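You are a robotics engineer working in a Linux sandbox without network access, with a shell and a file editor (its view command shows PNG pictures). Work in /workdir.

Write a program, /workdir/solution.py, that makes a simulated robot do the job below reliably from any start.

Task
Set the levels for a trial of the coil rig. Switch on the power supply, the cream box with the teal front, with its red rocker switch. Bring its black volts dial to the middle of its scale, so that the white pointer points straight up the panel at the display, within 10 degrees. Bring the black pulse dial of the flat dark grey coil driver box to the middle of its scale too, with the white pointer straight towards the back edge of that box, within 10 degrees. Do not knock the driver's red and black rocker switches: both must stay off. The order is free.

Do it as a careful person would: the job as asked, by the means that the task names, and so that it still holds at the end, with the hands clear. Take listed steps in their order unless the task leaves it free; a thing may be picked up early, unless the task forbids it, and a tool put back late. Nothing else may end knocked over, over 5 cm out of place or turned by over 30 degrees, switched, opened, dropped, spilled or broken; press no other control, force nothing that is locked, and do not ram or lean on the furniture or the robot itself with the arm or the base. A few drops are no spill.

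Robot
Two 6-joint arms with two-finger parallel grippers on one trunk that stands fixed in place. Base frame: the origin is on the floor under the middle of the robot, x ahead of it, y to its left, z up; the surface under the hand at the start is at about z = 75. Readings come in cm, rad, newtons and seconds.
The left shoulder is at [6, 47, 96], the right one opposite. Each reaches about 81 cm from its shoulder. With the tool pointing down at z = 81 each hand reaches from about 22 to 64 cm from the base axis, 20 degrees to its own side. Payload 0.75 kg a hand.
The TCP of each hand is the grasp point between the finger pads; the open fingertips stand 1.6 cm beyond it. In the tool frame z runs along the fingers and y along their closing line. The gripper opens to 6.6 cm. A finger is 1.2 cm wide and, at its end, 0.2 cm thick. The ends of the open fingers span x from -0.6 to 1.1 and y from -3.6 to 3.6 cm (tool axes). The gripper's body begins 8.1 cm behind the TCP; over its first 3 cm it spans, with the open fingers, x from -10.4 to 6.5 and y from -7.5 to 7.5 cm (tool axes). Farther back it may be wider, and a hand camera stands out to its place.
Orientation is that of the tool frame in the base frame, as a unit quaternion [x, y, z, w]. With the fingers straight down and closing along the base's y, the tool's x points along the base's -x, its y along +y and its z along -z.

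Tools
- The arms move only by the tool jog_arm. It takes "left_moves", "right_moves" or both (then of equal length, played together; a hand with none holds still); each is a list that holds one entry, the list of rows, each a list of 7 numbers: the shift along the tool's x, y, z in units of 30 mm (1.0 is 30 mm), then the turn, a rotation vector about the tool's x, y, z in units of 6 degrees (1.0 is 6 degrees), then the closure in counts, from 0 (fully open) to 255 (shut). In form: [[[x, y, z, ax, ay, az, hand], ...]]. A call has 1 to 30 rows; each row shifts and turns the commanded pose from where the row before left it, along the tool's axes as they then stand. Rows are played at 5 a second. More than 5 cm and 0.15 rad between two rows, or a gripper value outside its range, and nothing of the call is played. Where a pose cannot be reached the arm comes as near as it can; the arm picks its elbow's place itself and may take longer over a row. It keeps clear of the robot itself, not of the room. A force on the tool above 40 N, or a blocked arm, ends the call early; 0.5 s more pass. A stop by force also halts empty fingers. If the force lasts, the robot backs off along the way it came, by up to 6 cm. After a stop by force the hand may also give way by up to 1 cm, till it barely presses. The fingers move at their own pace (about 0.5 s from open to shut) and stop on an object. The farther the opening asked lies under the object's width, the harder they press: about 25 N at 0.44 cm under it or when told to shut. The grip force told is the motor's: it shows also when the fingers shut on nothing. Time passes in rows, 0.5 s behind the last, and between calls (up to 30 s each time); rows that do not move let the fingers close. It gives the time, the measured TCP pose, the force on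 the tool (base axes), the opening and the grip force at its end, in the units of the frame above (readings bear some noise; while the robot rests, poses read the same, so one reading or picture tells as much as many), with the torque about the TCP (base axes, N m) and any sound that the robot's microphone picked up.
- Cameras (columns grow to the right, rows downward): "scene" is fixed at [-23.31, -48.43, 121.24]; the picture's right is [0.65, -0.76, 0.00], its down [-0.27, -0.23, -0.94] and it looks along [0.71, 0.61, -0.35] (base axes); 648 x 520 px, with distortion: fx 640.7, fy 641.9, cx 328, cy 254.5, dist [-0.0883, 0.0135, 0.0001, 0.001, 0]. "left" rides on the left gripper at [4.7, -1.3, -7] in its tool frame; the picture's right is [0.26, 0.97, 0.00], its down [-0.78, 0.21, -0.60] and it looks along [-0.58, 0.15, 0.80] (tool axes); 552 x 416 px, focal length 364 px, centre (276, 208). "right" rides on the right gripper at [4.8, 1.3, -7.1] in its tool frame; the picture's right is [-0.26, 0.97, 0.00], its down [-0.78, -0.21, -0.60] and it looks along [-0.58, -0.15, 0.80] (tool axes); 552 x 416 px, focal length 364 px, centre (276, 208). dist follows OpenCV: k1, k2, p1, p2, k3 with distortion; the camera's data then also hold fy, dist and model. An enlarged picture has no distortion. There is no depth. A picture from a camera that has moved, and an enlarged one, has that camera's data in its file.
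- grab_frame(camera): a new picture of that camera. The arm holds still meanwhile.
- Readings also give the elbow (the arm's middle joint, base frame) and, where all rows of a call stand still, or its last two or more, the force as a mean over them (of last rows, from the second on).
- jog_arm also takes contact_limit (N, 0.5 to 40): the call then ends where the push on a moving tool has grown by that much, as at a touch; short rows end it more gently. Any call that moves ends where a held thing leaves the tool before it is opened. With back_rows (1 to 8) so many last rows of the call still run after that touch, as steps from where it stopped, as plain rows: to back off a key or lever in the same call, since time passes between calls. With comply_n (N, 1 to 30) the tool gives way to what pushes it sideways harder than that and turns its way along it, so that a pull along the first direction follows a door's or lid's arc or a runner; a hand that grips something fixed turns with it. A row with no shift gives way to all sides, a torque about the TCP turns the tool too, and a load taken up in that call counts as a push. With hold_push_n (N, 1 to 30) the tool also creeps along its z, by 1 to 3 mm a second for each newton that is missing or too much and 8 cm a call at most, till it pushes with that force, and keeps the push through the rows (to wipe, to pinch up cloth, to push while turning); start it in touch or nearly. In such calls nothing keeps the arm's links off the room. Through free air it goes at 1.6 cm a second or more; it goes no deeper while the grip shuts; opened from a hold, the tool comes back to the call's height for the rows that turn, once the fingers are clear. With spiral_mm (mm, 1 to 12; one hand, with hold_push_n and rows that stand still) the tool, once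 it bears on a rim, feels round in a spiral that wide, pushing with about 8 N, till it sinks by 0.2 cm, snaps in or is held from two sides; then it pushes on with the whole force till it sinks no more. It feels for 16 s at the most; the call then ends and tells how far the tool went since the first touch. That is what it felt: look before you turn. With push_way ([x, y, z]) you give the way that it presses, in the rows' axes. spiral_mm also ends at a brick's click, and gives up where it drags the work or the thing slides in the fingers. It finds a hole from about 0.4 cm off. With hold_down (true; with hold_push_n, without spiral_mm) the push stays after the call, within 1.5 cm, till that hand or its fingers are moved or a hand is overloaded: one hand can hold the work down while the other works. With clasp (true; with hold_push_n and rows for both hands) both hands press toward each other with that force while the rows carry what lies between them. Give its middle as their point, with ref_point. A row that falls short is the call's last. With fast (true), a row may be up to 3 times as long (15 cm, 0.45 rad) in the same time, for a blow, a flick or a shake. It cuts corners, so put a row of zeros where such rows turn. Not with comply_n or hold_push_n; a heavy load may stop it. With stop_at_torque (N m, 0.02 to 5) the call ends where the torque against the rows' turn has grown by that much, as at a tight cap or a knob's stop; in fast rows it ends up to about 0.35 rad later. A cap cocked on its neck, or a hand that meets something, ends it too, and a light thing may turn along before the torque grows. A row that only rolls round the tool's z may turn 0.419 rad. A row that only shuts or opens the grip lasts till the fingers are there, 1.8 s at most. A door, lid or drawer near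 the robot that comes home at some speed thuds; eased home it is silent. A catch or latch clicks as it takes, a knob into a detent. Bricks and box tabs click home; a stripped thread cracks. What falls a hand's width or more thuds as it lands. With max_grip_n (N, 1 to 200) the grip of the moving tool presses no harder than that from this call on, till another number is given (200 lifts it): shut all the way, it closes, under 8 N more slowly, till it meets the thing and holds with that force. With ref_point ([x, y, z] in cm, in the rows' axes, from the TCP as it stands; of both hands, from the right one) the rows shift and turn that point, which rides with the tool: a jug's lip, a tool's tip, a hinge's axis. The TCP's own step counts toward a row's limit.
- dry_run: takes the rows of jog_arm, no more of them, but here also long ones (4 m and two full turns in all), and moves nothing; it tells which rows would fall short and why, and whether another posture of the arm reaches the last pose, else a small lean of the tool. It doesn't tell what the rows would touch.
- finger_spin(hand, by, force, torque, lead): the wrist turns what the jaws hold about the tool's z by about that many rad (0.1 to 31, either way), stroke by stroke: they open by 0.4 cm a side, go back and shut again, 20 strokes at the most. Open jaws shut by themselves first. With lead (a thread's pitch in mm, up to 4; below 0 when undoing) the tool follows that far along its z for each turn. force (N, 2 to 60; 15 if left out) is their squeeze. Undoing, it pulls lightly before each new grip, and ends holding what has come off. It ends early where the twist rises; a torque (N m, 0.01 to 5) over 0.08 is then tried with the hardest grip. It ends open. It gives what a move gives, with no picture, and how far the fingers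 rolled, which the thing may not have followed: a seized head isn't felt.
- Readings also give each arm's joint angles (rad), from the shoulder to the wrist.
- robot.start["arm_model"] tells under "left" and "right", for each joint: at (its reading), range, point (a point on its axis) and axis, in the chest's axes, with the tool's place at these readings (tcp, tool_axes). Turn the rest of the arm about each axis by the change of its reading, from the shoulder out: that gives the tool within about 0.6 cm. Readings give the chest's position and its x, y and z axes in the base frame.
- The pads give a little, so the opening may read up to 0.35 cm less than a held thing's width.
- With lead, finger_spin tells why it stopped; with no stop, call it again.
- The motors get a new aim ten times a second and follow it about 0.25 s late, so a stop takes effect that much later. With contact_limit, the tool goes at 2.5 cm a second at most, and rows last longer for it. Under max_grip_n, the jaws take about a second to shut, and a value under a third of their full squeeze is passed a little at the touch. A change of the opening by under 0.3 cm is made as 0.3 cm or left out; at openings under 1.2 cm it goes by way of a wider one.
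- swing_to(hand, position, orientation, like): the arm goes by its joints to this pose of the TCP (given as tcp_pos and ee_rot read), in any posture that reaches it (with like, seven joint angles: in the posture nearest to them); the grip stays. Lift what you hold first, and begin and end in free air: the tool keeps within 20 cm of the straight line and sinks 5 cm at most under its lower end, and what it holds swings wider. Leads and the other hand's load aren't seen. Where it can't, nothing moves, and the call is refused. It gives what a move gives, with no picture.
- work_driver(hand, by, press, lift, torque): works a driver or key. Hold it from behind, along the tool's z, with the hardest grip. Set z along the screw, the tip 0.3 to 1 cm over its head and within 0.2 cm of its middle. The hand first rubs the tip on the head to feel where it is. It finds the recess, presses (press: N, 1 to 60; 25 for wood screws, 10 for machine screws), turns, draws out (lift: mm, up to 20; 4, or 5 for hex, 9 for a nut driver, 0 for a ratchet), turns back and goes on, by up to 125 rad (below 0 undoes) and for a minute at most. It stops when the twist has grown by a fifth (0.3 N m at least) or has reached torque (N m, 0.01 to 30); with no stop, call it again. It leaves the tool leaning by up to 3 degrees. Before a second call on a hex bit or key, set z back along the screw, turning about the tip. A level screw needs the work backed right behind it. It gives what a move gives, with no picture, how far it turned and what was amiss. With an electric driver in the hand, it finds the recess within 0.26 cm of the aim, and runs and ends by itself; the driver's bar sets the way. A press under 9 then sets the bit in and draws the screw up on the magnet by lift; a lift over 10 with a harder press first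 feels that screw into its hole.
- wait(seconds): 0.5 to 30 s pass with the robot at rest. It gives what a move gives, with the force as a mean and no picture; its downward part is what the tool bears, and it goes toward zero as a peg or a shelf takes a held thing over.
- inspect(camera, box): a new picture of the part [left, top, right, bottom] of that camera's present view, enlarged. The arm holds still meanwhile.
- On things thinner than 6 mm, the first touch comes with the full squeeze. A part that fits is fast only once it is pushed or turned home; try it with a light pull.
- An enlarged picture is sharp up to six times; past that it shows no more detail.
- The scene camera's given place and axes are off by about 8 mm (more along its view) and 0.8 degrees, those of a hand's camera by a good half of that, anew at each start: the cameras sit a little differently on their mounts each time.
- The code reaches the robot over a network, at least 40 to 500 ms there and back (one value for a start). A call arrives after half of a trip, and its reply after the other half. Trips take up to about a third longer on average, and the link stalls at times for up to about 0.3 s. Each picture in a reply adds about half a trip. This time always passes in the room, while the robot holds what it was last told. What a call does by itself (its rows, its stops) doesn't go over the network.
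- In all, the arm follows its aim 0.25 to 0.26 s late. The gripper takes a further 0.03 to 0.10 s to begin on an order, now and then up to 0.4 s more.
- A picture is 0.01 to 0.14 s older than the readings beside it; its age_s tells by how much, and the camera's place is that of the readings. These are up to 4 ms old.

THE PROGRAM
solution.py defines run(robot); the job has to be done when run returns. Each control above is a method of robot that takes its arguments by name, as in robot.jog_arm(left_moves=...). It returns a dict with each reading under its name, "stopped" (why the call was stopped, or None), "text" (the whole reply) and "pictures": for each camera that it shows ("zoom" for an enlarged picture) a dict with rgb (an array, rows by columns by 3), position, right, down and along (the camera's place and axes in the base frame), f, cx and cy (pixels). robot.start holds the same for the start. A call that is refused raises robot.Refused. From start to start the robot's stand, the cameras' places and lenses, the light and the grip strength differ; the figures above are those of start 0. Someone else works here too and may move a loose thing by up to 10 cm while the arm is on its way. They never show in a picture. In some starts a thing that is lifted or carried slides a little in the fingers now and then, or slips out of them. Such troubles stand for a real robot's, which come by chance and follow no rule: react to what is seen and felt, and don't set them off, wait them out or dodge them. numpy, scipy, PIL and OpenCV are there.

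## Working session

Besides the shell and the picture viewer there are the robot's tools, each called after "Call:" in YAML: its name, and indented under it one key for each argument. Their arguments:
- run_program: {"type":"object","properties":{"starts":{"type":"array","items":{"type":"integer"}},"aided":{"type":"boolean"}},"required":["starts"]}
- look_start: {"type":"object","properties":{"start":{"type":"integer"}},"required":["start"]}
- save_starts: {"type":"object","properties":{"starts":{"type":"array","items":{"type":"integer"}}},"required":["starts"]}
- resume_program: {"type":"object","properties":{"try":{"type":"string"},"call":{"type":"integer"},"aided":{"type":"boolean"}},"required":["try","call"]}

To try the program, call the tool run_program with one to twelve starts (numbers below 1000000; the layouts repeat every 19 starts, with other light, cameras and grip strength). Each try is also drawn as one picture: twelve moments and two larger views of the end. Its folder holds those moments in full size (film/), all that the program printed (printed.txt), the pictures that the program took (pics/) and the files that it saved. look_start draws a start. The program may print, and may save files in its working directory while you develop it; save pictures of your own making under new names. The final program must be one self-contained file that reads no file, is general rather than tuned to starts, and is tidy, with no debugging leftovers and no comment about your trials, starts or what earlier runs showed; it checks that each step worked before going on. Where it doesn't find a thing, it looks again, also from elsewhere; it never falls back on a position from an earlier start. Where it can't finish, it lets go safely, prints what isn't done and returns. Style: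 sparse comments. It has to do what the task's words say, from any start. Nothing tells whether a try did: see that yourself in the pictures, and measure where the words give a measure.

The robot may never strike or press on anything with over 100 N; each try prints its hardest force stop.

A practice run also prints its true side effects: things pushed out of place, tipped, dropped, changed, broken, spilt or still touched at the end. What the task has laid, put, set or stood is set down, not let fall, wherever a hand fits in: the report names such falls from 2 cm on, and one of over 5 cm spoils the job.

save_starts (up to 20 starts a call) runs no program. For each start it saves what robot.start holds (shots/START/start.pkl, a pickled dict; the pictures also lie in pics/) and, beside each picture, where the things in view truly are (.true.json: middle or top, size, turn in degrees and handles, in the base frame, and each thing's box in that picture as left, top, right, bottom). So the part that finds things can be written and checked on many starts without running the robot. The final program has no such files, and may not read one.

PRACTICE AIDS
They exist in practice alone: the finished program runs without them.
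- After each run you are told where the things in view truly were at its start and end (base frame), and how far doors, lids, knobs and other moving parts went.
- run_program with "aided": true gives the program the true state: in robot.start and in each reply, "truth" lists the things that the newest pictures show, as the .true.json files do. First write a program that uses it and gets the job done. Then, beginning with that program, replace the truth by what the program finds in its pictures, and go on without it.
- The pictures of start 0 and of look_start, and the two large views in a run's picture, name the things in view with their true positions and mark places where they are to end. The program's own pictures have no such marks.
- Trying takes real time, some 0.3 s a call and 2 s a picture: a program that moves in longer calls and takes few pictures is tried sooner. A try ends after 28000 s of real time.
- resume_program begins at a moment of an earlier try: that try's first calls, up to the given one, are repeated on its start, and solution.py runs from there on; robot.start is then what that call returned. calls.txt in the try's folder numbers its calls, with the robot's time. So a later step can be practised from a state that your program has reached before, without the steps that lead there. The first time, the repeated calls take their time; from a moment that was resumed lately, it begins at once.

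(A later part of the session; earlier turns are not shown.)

View /workdir/pics/m_scene0.png

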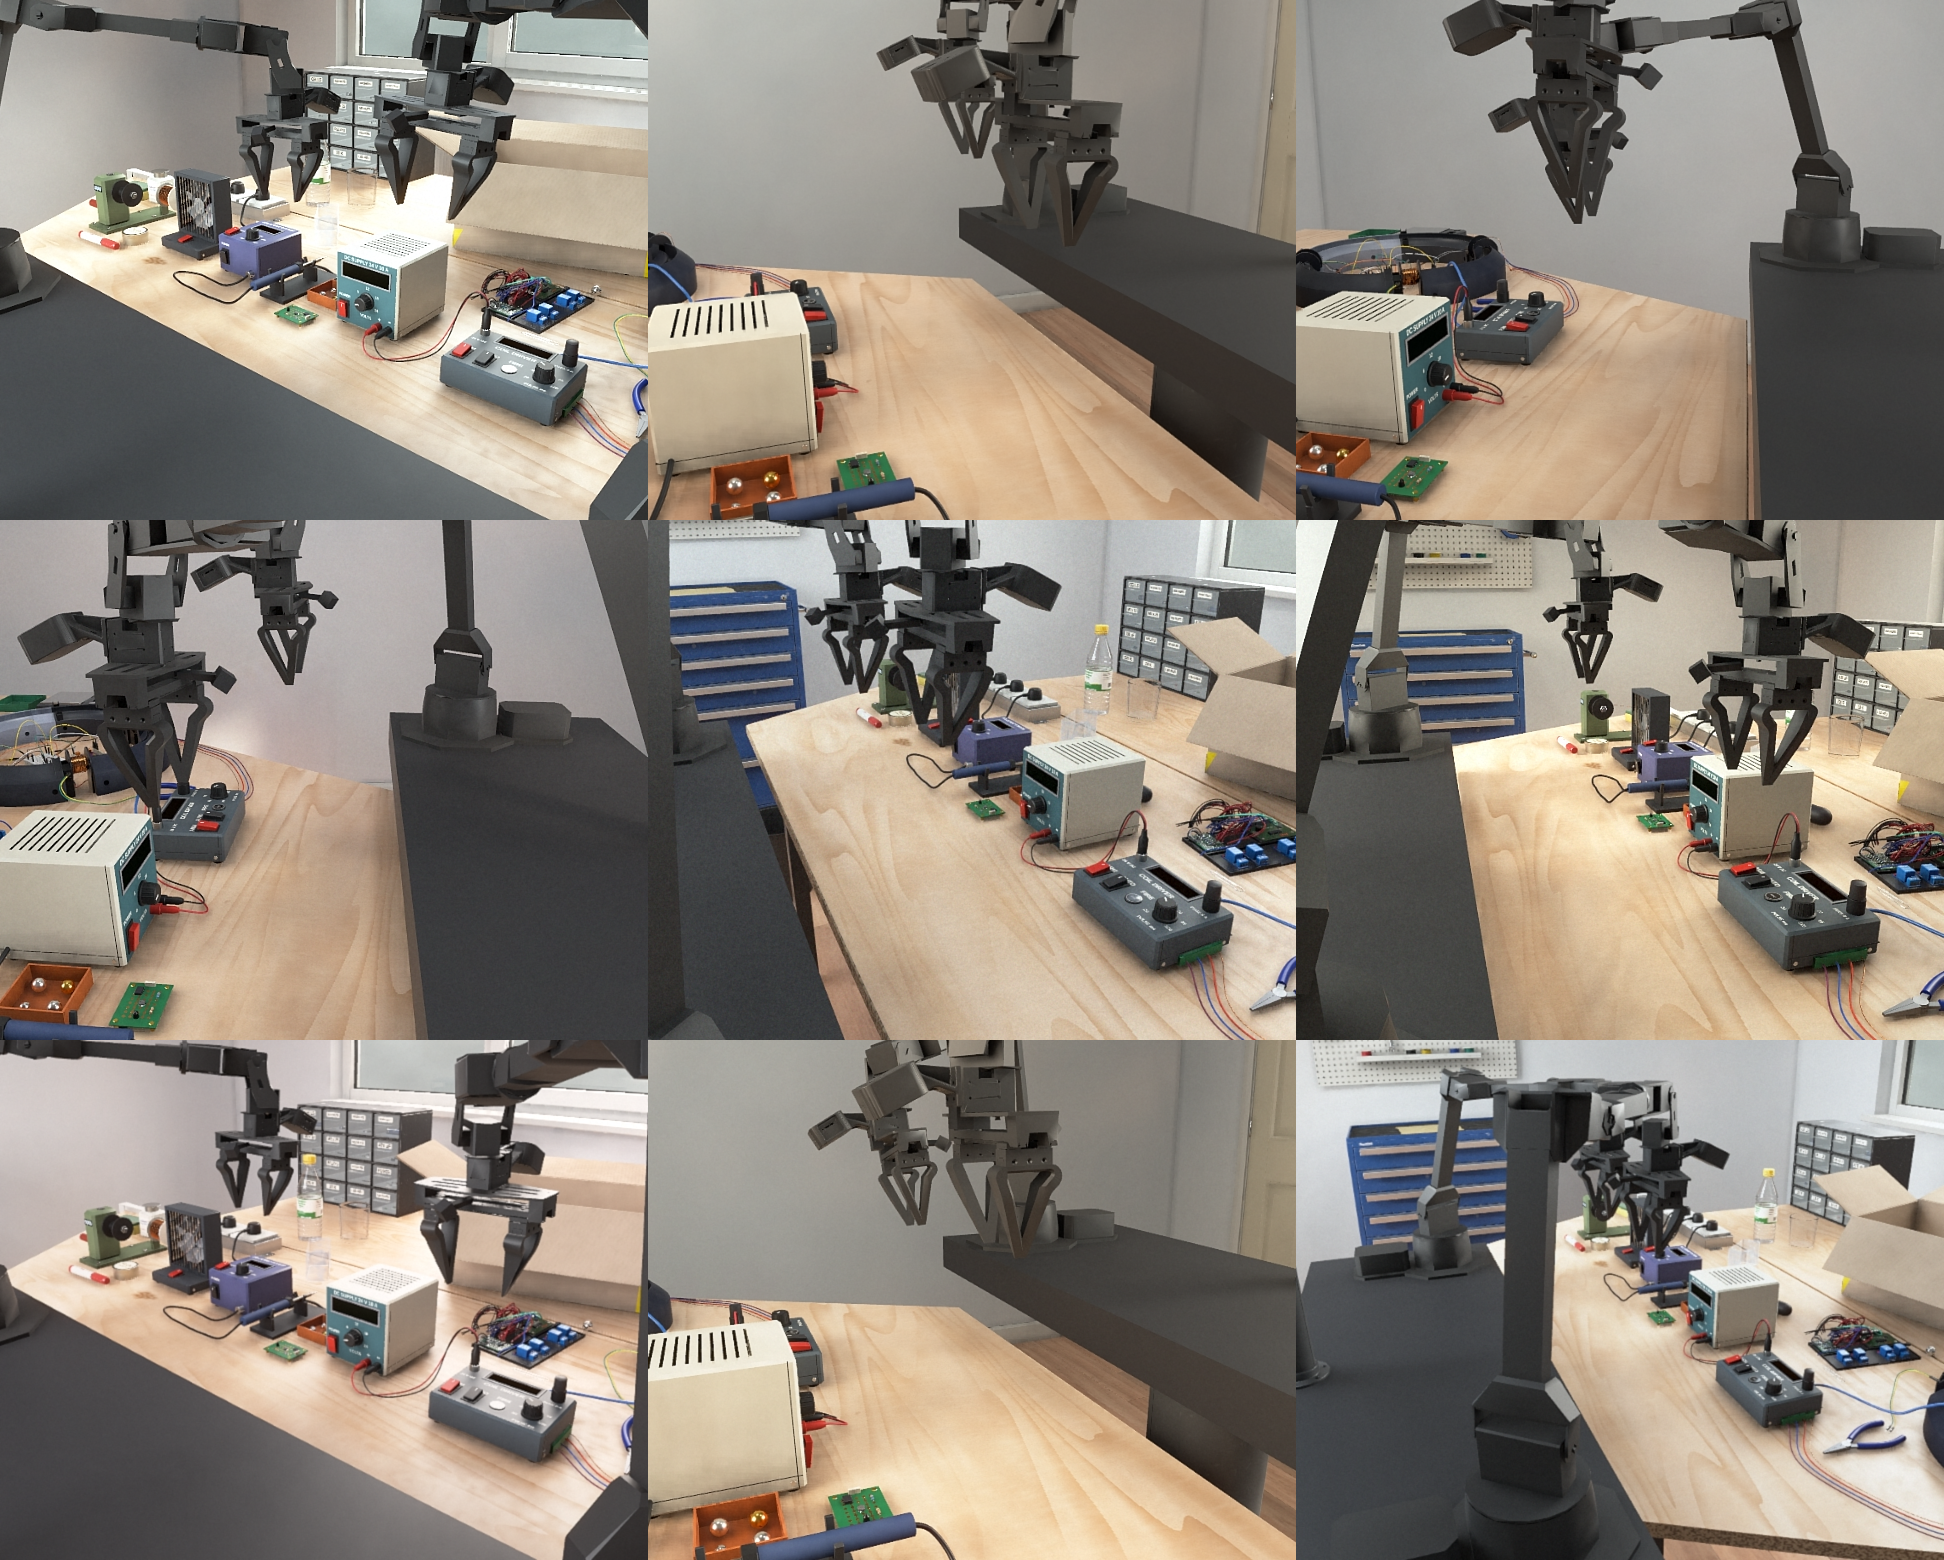

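View /workdir/pics/m_left0.png

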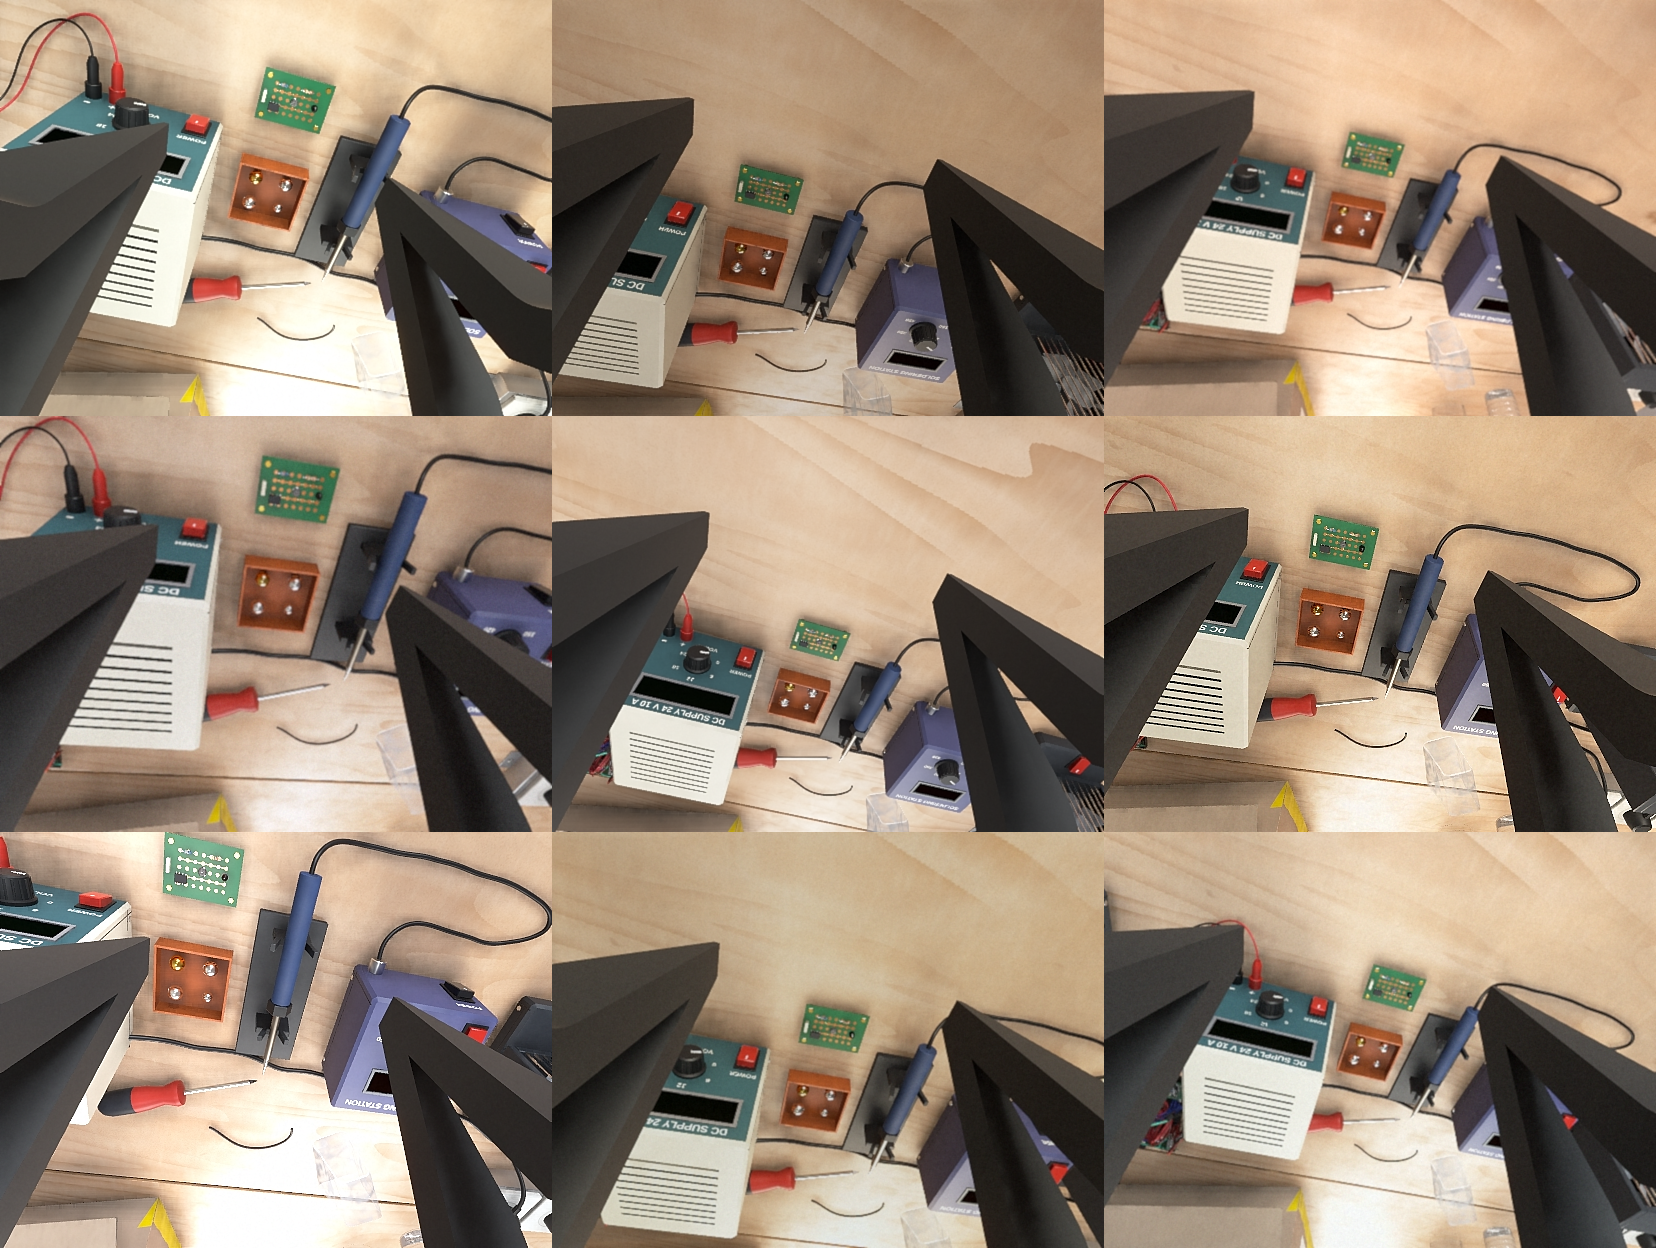

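View /workdir/pics/m_right0.png

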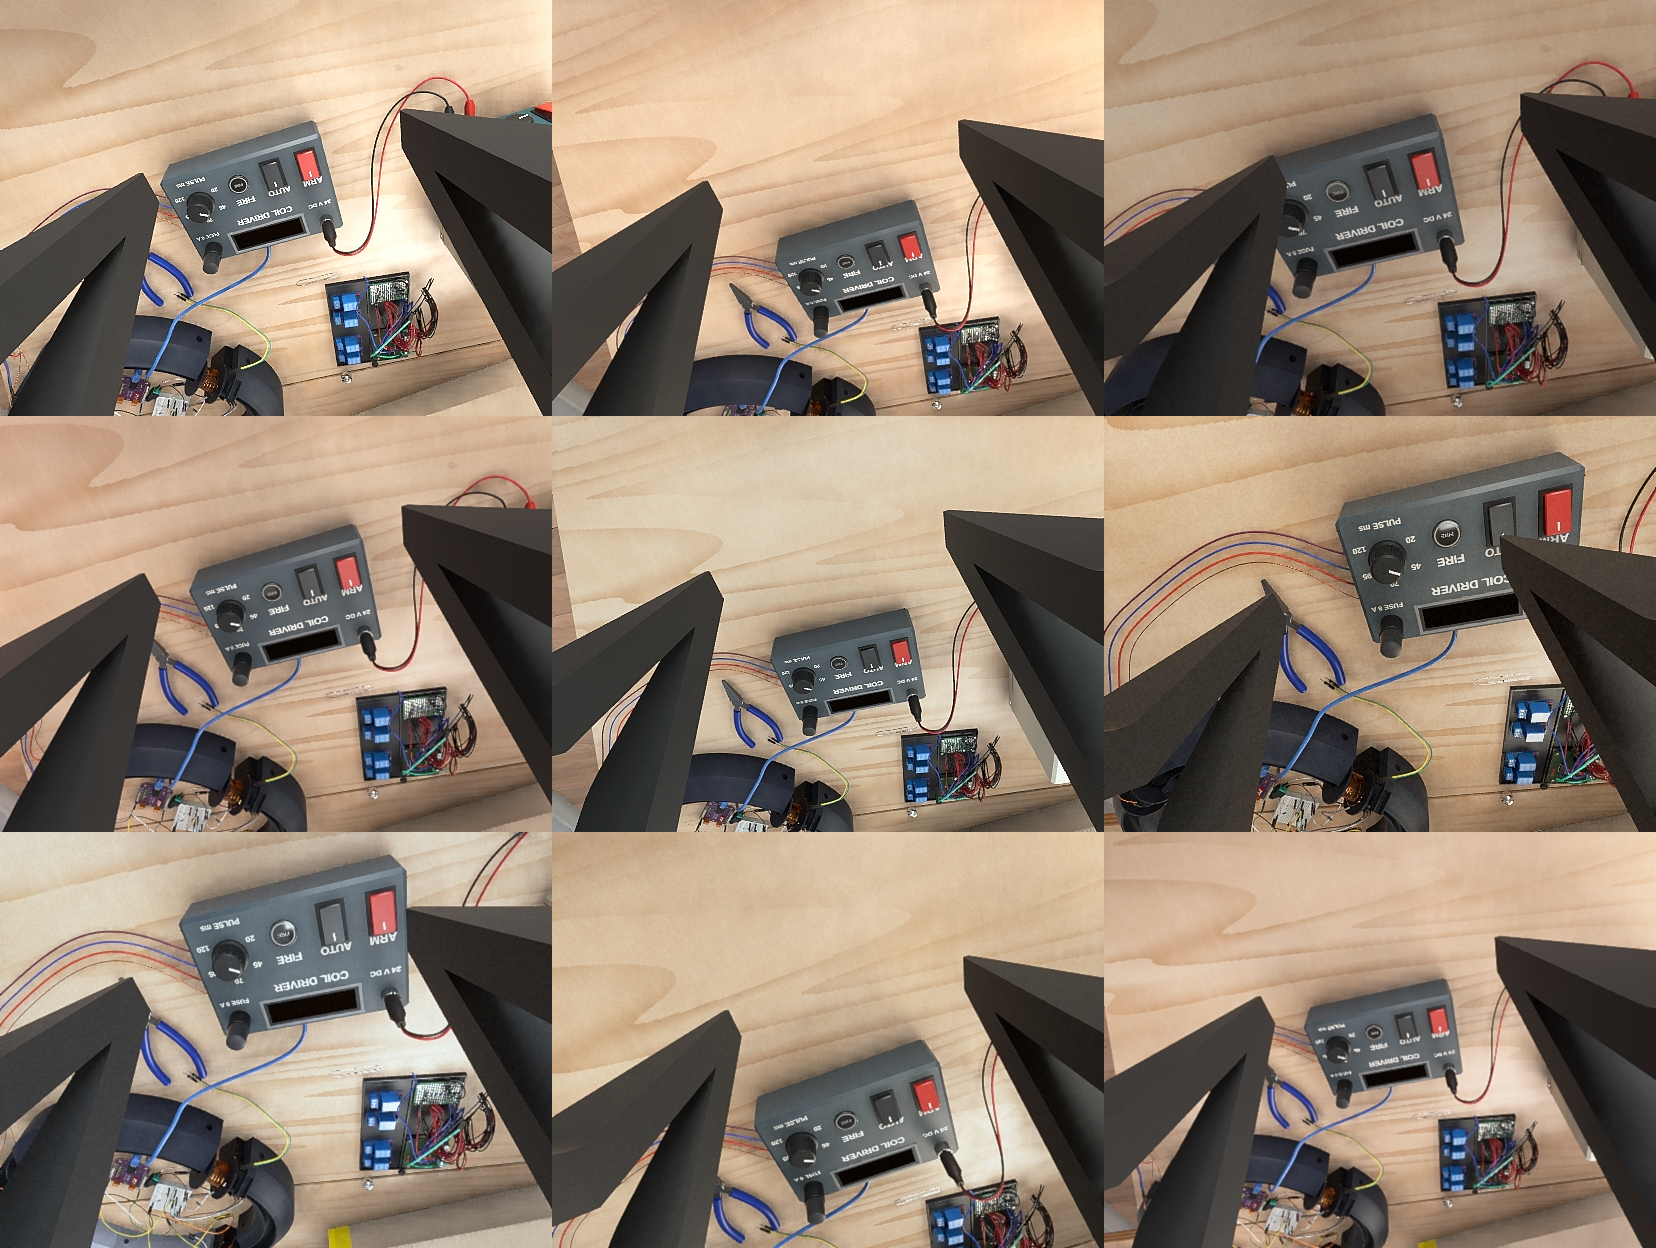

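```bash
mkdir -p /workdir/dev; cd /workdir; cat > dev/base.py <<'E'
import numpy as np, pickle
from scipy.spatial.transform import Rotation as Rot
np.set_printoptions(precision=2, suppress=True, linewidth=160)
DOWN = np.diag([-1., 1., -1.])
def rot(v): return Rot.from_rotvec(v).as_matrix()
def pitched(p, yaw=0): return rot([0,0,np.radians(yaw)]) @ rot([0, -np.radians(90-p), 0]) @ DOWN
LOG=[]
class Arm:
    def __init__(s, robot, side):
        s.robot, s.side = robot, side
        s.note(robot.start); s.cp, s.cR = s.p.copy(), s.R.copy(); s.grip=0
    def note(s, r):
        s.r=r; s.p=np.array(r[s.side+'_tcp_pos'],float); s.R=Rot.from_quat(r[s.side+'_ee_rot']).as_matrix()
    def go(s, p, R, step=2.5, turn=0.1, **kw):
        p=np.array(p,float); w=Rot.from_matrix(s.cR.T@R).as_rotvec()
        n=int(max(1,np.ceil(np.linalg.norm(p-s.cp)/step),np.ceil(np.linalg.norm(w)/turn)))
        rows=[]; Rk=s.cR
        for k in range(n):
            rows.append([*(Rk.T@(p-s.cp)/n/3), *(w/n/np.radians(6)), s.grip]); Rk=Rk@rot(w/n)
        rows=[[float(x) for x in r] for r in rows]
        for i in range(0,n,30):
            s.note(s.robot.jog_arm(**{s.side+'_moves':[rows[i:i+30]]}, **kw))
        s.cp, s.cR = p, R
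        print(s.side,'t',s.r['clock'],'cmd',p,'err',s.p-p,'rerr',np.degrees(Rot.from_matrix(s.R@R.T).as_rotvec()),'F',s.r[s.side+'_contact_force'],'w',s.r[s.side+'_width'],s.r['stopped'], list(s.r.get('pictures',{})))
    def snap(s, tag, box=None, cam=None):
        cam=cam or s.side
        r = s.robot.grab_frame(camera=cam) if box is None else s.robot.inspect(camera=cam, box=box)
        LOG.append((tag,s.side,r)); return r
def dump(name='log.pkl'): pickle.dump(LOG,open(name,'wb'))
E
cat > dev/e1.py <<'E'
def run(robot):
    L,R=Arm(robot,'left'),Arm(robot,'right')
    print([ (t['name'],t['centre']) for t in robot.start['truth']] if isinstance(robot.start['truth'],list) else robot.start['truth'].keys())
    R.go([42,-22,95],DOWN); print(R.r['text'])
    r=R.snap('r0'); print(r['text'])
    R.go([50,-19,92],pitched(120)); R.snap('r1'); r=R.snap('r1z',[130,0,430,226]); print(r['text'], {k:(v if k!='rgb' else v.shape) for k,v in r['pictures']['zoom'].items()})
    R.go([49.4,-24,90],DOWN); R.snap('r2')
    R.go([49.4,-24,85],DOWN); R.snap('r3')
    R.go([42,-28,95],DOWN)
    L.go([30,8,93],pitched(60)); L.snap('l0')
    L.go([36,6,84],pitched(40)); L.snap('l1'); L.snap('l1z',[100,20,440,276])
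    L.go([42,5.6,82],pitched(35)); L.snap('l2'); L.snap('s2',cam='scene')
    L.go([46,5.6,81.5],pitched(35)); L.snap('l3'); L.snap('s3',cam='scene')
    L.go([36,6,88],pitched(40))
    dump()
E
cat dev/base.py dev/e1.py > solution.py
```

```text
(no output)
```

Call:
run_program:
  starts: [2]
  aided: true

```text
start 2: the program ran to its end; ended at 16 s after 22 calls; force stops 0; side effects: none; picture: runs/002_start2/film.png
truly, at the start (base frame, cm): supply power switch middle [51.1, 10.1, 78.0], turned to 8.0 degrees (shut 8.0, open -8.0); volts dial middle [50.6, 5.6, 80.5], turned to -100.0 degrees (shut -120.0, open 120.0); pulse dial middle [49.4, -24.0, 80.5], turned to -60.0 degrees (shut -120.0, open 120.0); arm switch middle [48.5, -12.8, 80.0], turned to 8.0 degrees (shut 8.0, open -8.0); auto switch middle [48.5, -16.2, 80.0], turned to 8.0 degrees (shut 8.0, open -8.0); fire button middle [48.5, -19.7, 79.7], slid to -0.0 (shut 0.0, open 0.2); driver power plug middle [55.3, -12.6, 81.7], turned -90.0 degrees; power lead middle [52.0, -6.1, 78.8]; coil driver middle [51.5, -19.0, 78.1], turned -90.0 degrees; power lead middle [51.8, -5.1, 78.6]; fuse carrier middle [55.1, -25.0, 81.3], turned -90.0 degrees; banana plug middle [49.8, 1.3, 77.0], turned -90.0 degrees; banana plug middle [49.8, 3.2, 77.0], turned -90.0 degrees; bench power supply middle [57.9, 6.0, 81.2], turned -90.0 degrees; sensor circuit board middle [48.0, 17.5, 75.8], turned -90.0 degrees; soldering iron middle [55.4, 25.5, 79.0], turned -90.0 degrees
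truly, at the end (base frame, cm): supply power switch middle [51.1, 10.1, 78.0], turned to 8.0 degrees (shut 8.0, open -8.0); volts dial middle [50.6, 5.6, 80.5], turned to -100.0 degrees (shut -120.0, open 120.0); pulse dial middle [49.4, -24.0, 80.5], turned to -60.0 degrees (shut -120.0, open 120.0); arm switch middle [48.5, -12.8, 80.0], turned to 8.0 degrees (shut 8.0, open -8.0); auto switch middle [48.5, -16.2, 80.0], turned to 8.0 degrees (shut 8.0, open -8.0); banana plug middle [49.8, 3.2, 77.0], turned -90.0 degrees; banana plug middle [49.8, 1.3, 77.0], turned -90.0 degrees; fire button middle [48.5, -19.7, 79.7], slid to -0.0 (shut 0.0, open 0.2); fuse carrier middle [55.1, -25.0, 81.3], turned -90.0 degrees; sensor circuit board middle [48.0, 17.5, 75.8], turned -90.0 degrees; power lead middle [51.8, -5.1, 78.6]; power lead middle [52.0, -6.1, 78.8]; coil driver middle [51.5, -19.0, 78.1], turned -90.0 degrees; bench power supply middle [57.9, 6.0, 81.2], turned -90.0 degrees; driver power plug middle [55.3, -12.6, 81.7], turned -90.0 degrees; brass ball middle [56.0, 16.0, 75.9], turned -90.0 degrees
truly, parts that move: supply power switch turns from 8 (shut) to -8 (open) degrees: 8 at the start, 8 to 8 on the way, 8 at the end; volts dial turns from -120 (shut) to 120 (open) degrees: -100 at the start, -100 to -100 on the way, -100 at the end; pulse dial turns from -120 (shut) to 120 (open) degrees: -60 at the start, -60 to -60 on the way, -60 at the end; arm switch turns from 8 (shut) to -8 (open) degrees: 8 at the start, 8 to 8 on the way, 8 at the end; auto switch turns from 8 (shut) to -8 (open) degrees: 8 at the start, 8 to 8 on the way, 8 at the end; fire button slides from 0 (shut) to 2 (open) mm: -0 at the start, -0 to -0 on the way, -0 at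 the end; pliers handle turns from 0 (shut) to 30 (open) degrees: 0 at the start, 0 to 0 on the way, 0 at the end
1]), ('power lead', [51.8, -5.1, 78.6]), ('fuse carrier', [55.1, -25.0, 81.3]), ('banana plug', [49.8, 1.3, 77.0]), ('banana plug', [49.8, 3.2, 77.0]), ('bench power supply', [57.9, 6.0, 81.2]), ('sensor circuit board', [48.0, 17.5, 75.8]), ('soldering iron', [55.4, 25.5, 79.0])]
right t 1.4 cmd [ 42. -22.  95.] err [-0.02  0.26 -0.68] rerr [-0.46  1.03  0.23] F [16.4, 12.3, 1.3] w 6.6 None []
clock: 1.4
left_tcp_pos: [32.73, 13.55, 102.79]
left_ee_rot: [0.0, 1.0, 0.005, -0.003]
left_contact_force: [0.0, -0.8, -0.9]
left_ft_torque: [-0.03, -0.03, 0.0]
left_width: 6.6
left_gripper_force: 0.1
left_joint angles: [0.897, 0.246, 0.0, 1.353, 0.0, 1.555, 0.895]
left_elbow: [14.19, 36.79, 123.61]
right_tcp_pos: [41.98, -21.74, 94.32]
right_ee_rot: [-0.002, 1.0, -0.004, -0.009]
right_contact_force: [16.4, 12.3, 1.3]
right_ft_torque: [-0.29, 0.26, -0.01]
right_width: 6.6
right_gripper_force: 0.0
right_joint angles: [0.611, 0.333, 0.0, 1.511, 0.003, 1.316, 0.606]
right_elbow: [18.7, -38.09, 122.39]
right joints allow a turn about the tool's z of: [2.443, -3.665]
chest position: [-0.01, 0.01, 96.01]
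chest axes: [[1.0, 0.0, 0.0], [0.0, 1.0, 0.0], [0.0, 0.0, 1.0]]
taken
right t 3.4 cmd [ 50. -19.  92.] err [-0.91 -0.22  0.94] rerr [ 0.83 -4.35  0.01] F [-12.0, -6.6, -0.7] w 6.6 None []
1.84 times; it has an f, cx and cy of its own {'position': array([ 47.86, -18.06, 101.46]), 'right': array([ 0.23,  0.97, -0.09]), 'down': array([ 0.96, -0.21,  0.2 ]), 'along': array([ 0.18, -0.13, -0.97]), 'f': 669.5, 'cx': 268.6, 'cy': 382.7, 'age_s': 0.052, 'rgb': (416, 552, 3)}
right t 5.4 cmd [ 49.4 -24.   90. ] err [-0.88 -0.36 -0.68] rerr [-0.11 -1.95 -0.11] F [17.9, 8.7, -0.9] w 6.6 None []
right t 6.5 cmd [ 49.4 -24.   85. ] err [-0.43 -0.2   1.23] rerr [ 0.8  -4.01  0.  ] F [3.8, 2.5, 5.9] w 6.6 None []
right t 8.4 cmd [ 42. -28.  95.] err [-0.91 -0.38 -0.74] rerr [ 0.23 -2.98 -0.11] F [13.8, 6.0, -0.1] w 6.6 None []
left t 10.2 cmd [30.  8. 93.] err [ 0.1  -0.01  0.77] rerr [-0.89 -0.02  0.24] F [0.5, -2.6, 6.5] w 6.6 None []
left t 11.9 cmd [36.  6. 84.] err [-0.14  0.16  0.43] rerr [-0.25 -0.05  0.26] F [-5.9, 13.8, 4.1] w 6.6 None []
left t 13.3 cmd [42.   5.6 82. ] err [-0.14  0.22  0.47] rerr [ 0.2  -0.03  0.36] F [-7.2, 13.3, 5.6] w 6.6 None []
left t 14.6 cmd [46.   5.6 81.5] err [-0.2   0.16  0.39] rerr [-0.06  0.08  0.36] F [-8.3, 13.1, 6.1] w 6.6 None []
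left t 16.4 cmd [36.  6. 88.] err [ 0.31  0.11 -1.15] rerr [ 1.18 -0.05  0.17] F [6.1, -15.2, -6.3] w 6.6 None []
```

```bash
cd /workdir; ls runs/002_start2 runs/002_start2/pics | head -60; cat runs/002_start2/calls.txt | cut -c1-150 | head -8; cat > dev/mont.py <<'E'
import sys,pickle,numpy as np,cv2
def mont(ims,path,cols=3,scale=1):
    h=max(i.shape[0] for i in ims); w=max(i.shape[1] for i in ims)
    rows=-(-len(ims)//cols); M=np.zeros((rows*h,cols*w,3),np.uint8)
    for k,i in enumerate(ims):
        if i.ndim==2: i=np.dstack([i]*3)
        M[k//cols*h:k//cols*h+i.shape[0],k%cols*w:k%cols*w+i.shape[1]]=i
    if scale!=1: M=cv2.resize(M,None,fx=scale,fy=scale,interpolation=cv2.INTER_AREA if scale<1 else cv2.INTER_CUBIC)
    cv2.imwrite(path,M[...,::-1])
if __name__=='__main__':
    L=pickle.load(open(sys.argv[1],'rb')); tags=sys.argv[3:]
    ims=[]
    for t,side,r in L:
        if tags and t not in tags: continue
        for p in r['pictures'].values():
            i=p['rgb'].copy(); cv2.putText(i,t,(3,14),0,0.5,(255,0,255),1); ims.append(i)
    mont(ims,sys.argv[2])
E
python3 dev/mont.py runs/002_start2/log.pkl pics/a.png r0 r1 r1z r2 r3 l0 l1 l1z l2 l3 s2 s3
```

```text
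runs/002_start2:
calls.txt
film
film.png
log.pkl
pics
printed.txt
solution.py

runs/002_start2/pics:
000_left.json
000_left.png
000_right.json
000_right.png
000_scene.json
000_scene.png
002_right.json
002_right.png
004_right.json
004_right.png
005_zoom.json
005_zoom.png
008_right.json
008_right.png
010_right.json
010_right.png
013_left.json
013_left.png
016_left.json
016_left.png
017_zoom.json
017_zoom.png
019_left.json
019_left.png
020_scene.json
020_scene.png
022_left.json
022_left.png
023_scene.json
023_scene.png
1 1.4 s jog_arm
2 1.5 s grab_frame
3 3.4 s jog_arm
4 3.4 s grab_frame
5 3.5 s inspect
6 5.4 s jog_arm
7 5.5 s grab_frame
8 6.5 s jog_arm
```

View /workdir/pics/a.png

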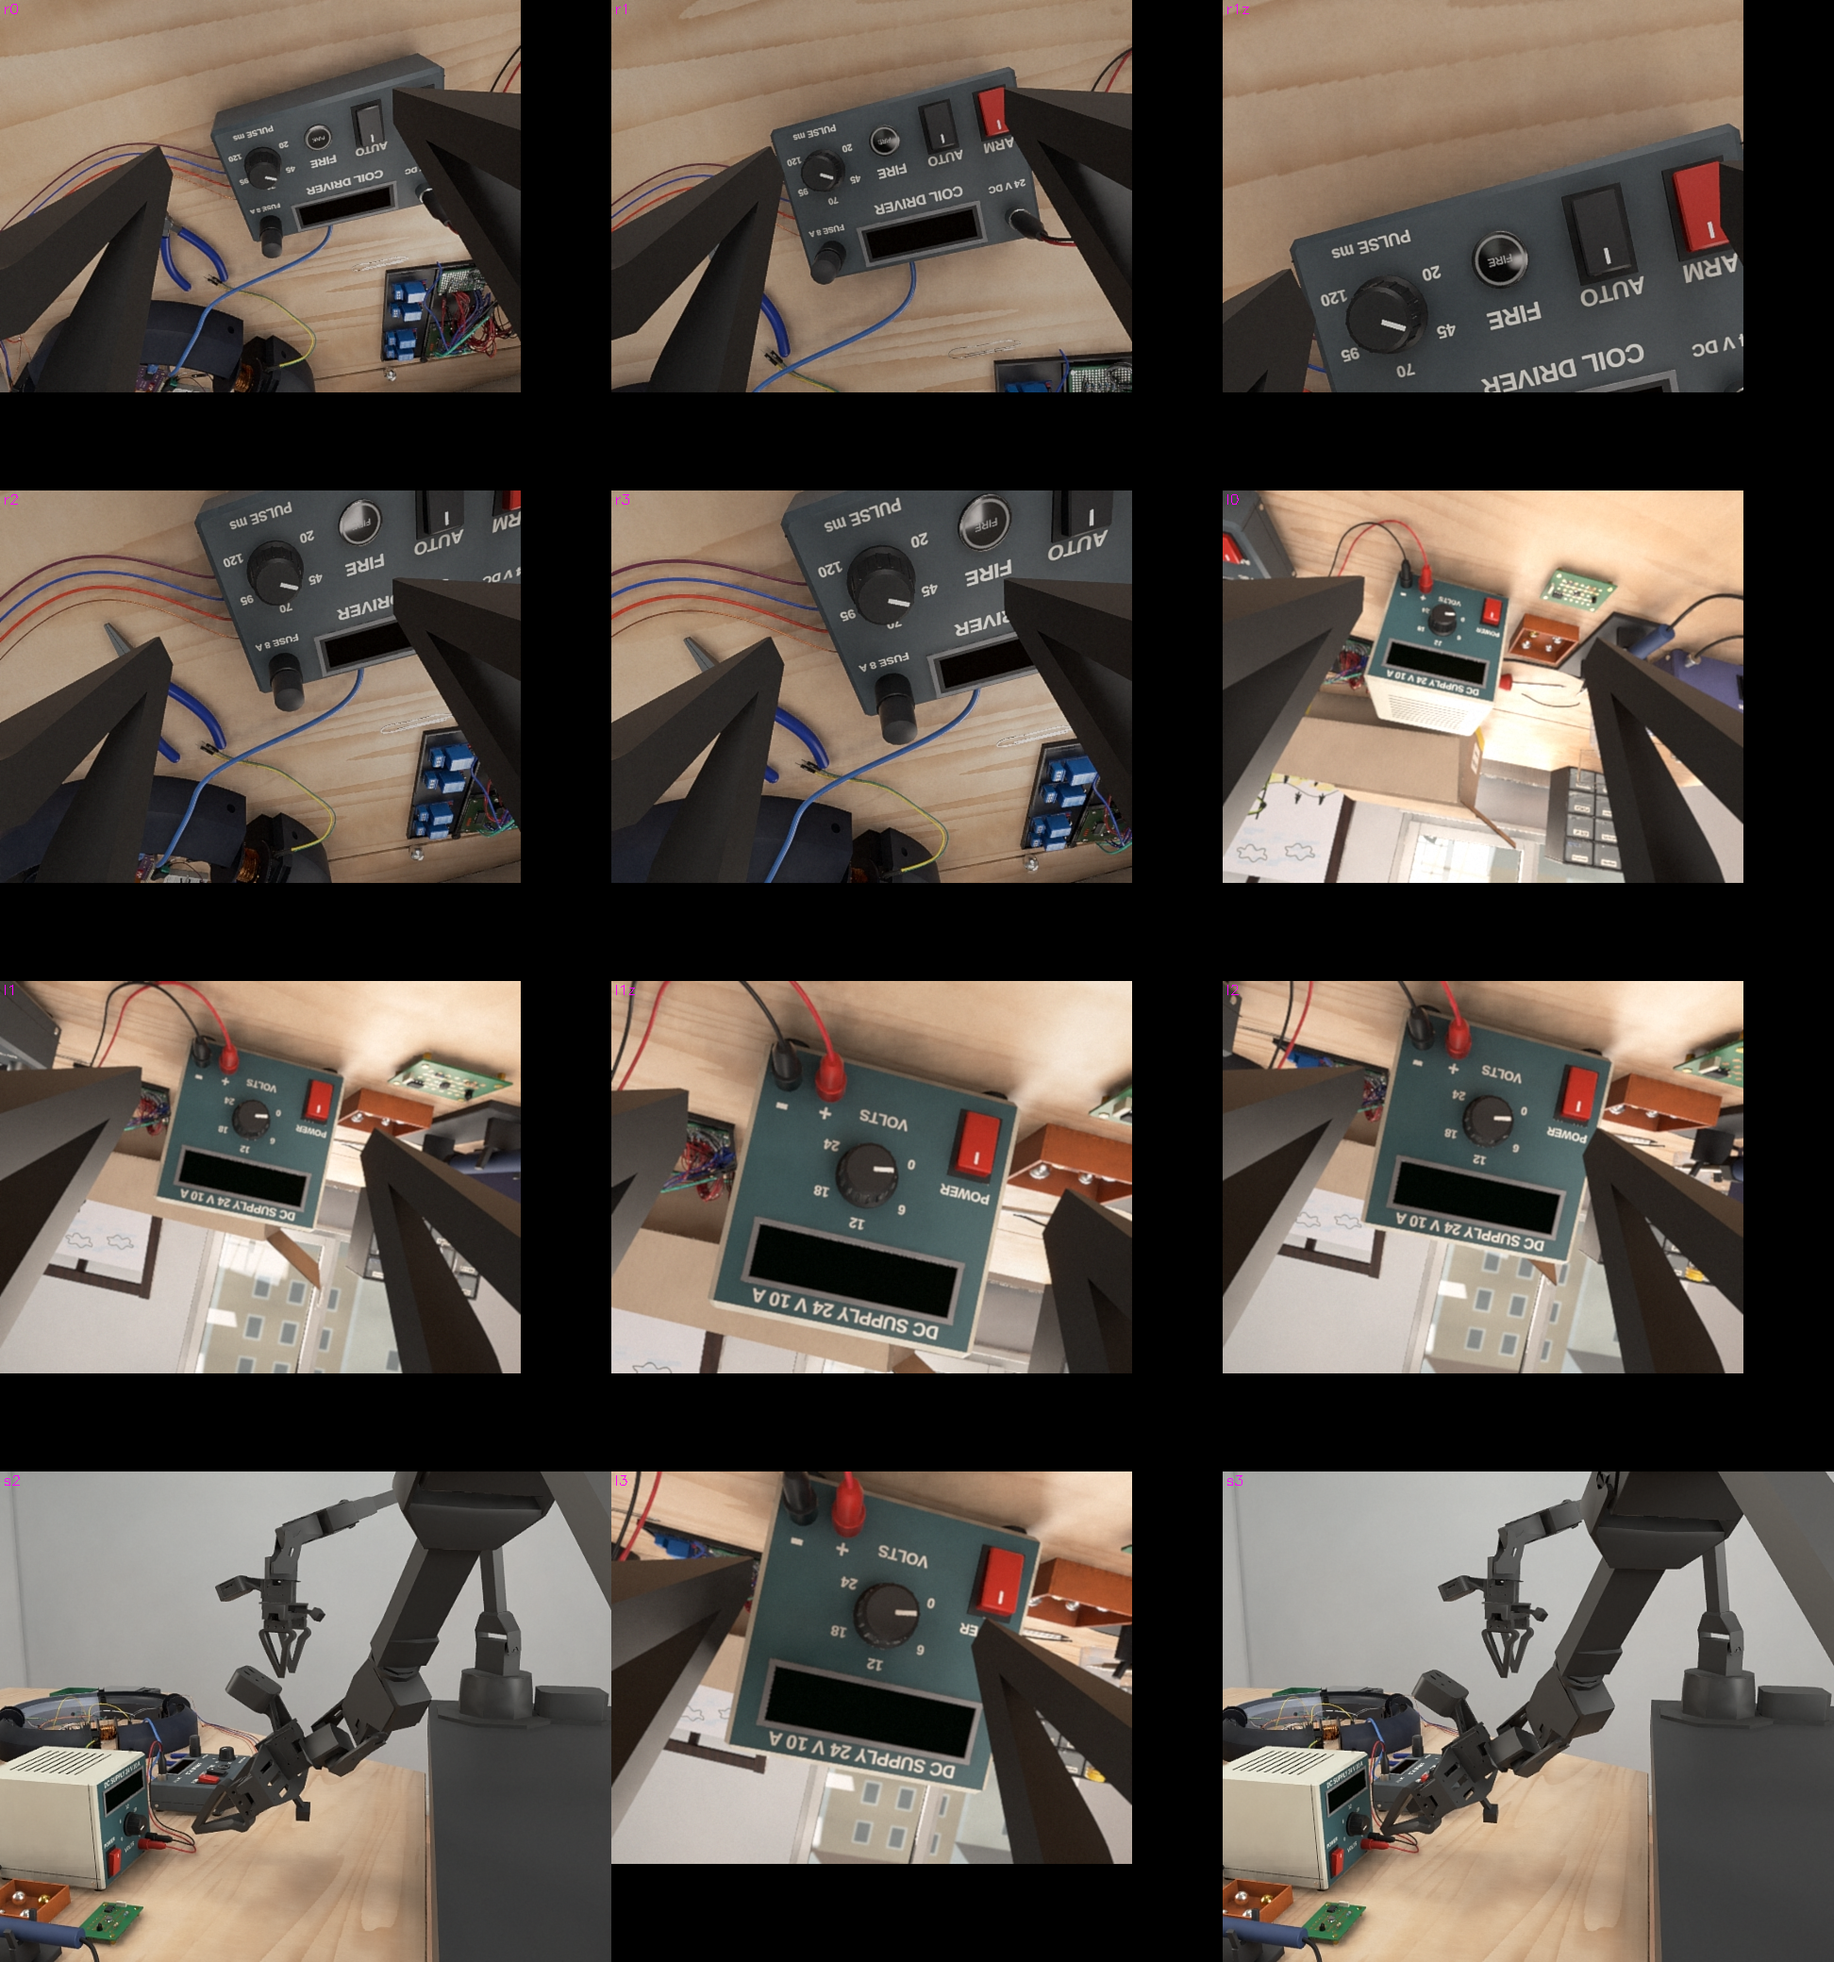

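```bash
cd /workdir; cat > dev/rect0.py <<'E'
import pickle,numpy as np,cv2,sys
sys.path.insert(0,'dev'); from mont import mont
L={t:list(r['pictures'].values())[0] for t,s,r in pickle.load(open('runs/002_start2/log.pkl','rb'))}
k=1944/1858
def rect(p,obj,img,ur,vr,S=50):
    K=np.array([[p['f'],0,p['cx']],[0,p['f'],p['cy']],[0,0,1]])
    Rc=np.array([p['right'],p['down'],p['along']])
    return K
def do(tag,obj,img,Rw,tw,ur,vr,S=55):
    p=L[tag]; K=np.array([[p['f'],0,p['cx']-.5],[0,p['f'],p['cy']-.5],[0,0,1]])
    Rc=np.array([p['right'],p['down'],p['along']])
    r0=cv2.Rodrigues(Rc@Rw)[0]; t0=(Rc@(np.array(tw)-p['position'])).reshape(3,1)
    ok,r,t=cv2.solvePnP(np.array(obj,float),np.array(img,float),K,None,r0.copy(),t0.copy(),True)
    print(tag,np.degrees(cv2.Rodrigues(cv2.Rodrigues(r)[0]@(Rc@Rw).T)[0].ravel()),(t-t0).ravel(), np.abs(cv2.projectPoints(np.array(obj,float),r,t,K,None)[0][:,0]-img).max())
    U,V=np.meshgrid(np.arange(ur[0],ur[1],1/S),np.arange(vr[1],vr[0],-1/S))
    q=cv2.projectPoints(np.c_[U.ravel(),V.ravel(),0*U.ravel()],r,t,K,None)[0].reshape(*U.shape,2).astype(np.float32)
    im=cv2.remap(p['rgb'],q[...,0],q[...,1],cv2.INTER_CUBIC)
    im=(255*(im/255.)**0.7).astype(np.uint8)
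    for u in range(int(ur[0]),int(ur[1])+1):
        cv2.putText(im,str(u),(int((u-ur[0])*S),12),0,.4,(255,255,0))
        for v in range(int(vr[0]),int(vr[1])+1):
            cv2.circle(im,(int((u-ur[0])*S),int((vr[1]-v)*S)),1,(255,255,0),-1)
    for v in range(int(vr[0]),int(vr[1])+1): cv2.putText(im,str(v),(0,int((vr[1]-v)*S)),0,.4,(255,255,0))
    return im
def P(x,y,c,r): return (x*k-648*c,y*k-520*r)
a=do('l1z',[(-6.4,7,0),(5.6,7,0),(-4.5,-2.5,.7),(0,0,1.8),(2.4,-3.5,0.3),(4.3,-3.5,0.3)],[P(986,1377,1,2),P(720,1321,1,2),P(990,1157,1,2),P(880,1185,1,2),P(842,1101,1,2),P(796,1090,1,2)],np.array([[0,-1,0],[0,0,1],[-1,0,0]]).T,(51.5,5.6,80.5),(-7,7),(-6,8))
b=do('r1',[(-11.2,-.9,.7),(-7.8,-.9,.7),(-4.3,-.9,.2),(0,0,1.8),(1,5.7,3),(-11.4,5.9,0.1)],[P(1008,115,1,0),P(950,127,1,0),P(896,142,1,0),P(831,175,1,0),P(836,273,1,0),P(1032,223,1,0)],np.array([[0,-1,0],[1,0,0],[0,0,1]]).T,(49.4,-24,79.6),(-14,4),(-5,9))
mont([a,b],'pics/a.png',2)
E
python3 dev/rect0.py
```

```text
l1z [2.30815861 6.07230924 0.08785501] [ 1.76869327 -0.57962997  0.72330535] 1.905178558679296
r1 [-3.57125889  2.13397761 -0.79748328] [0.40041927 0.04577767 0.81994715] 2.3588823420622305
```

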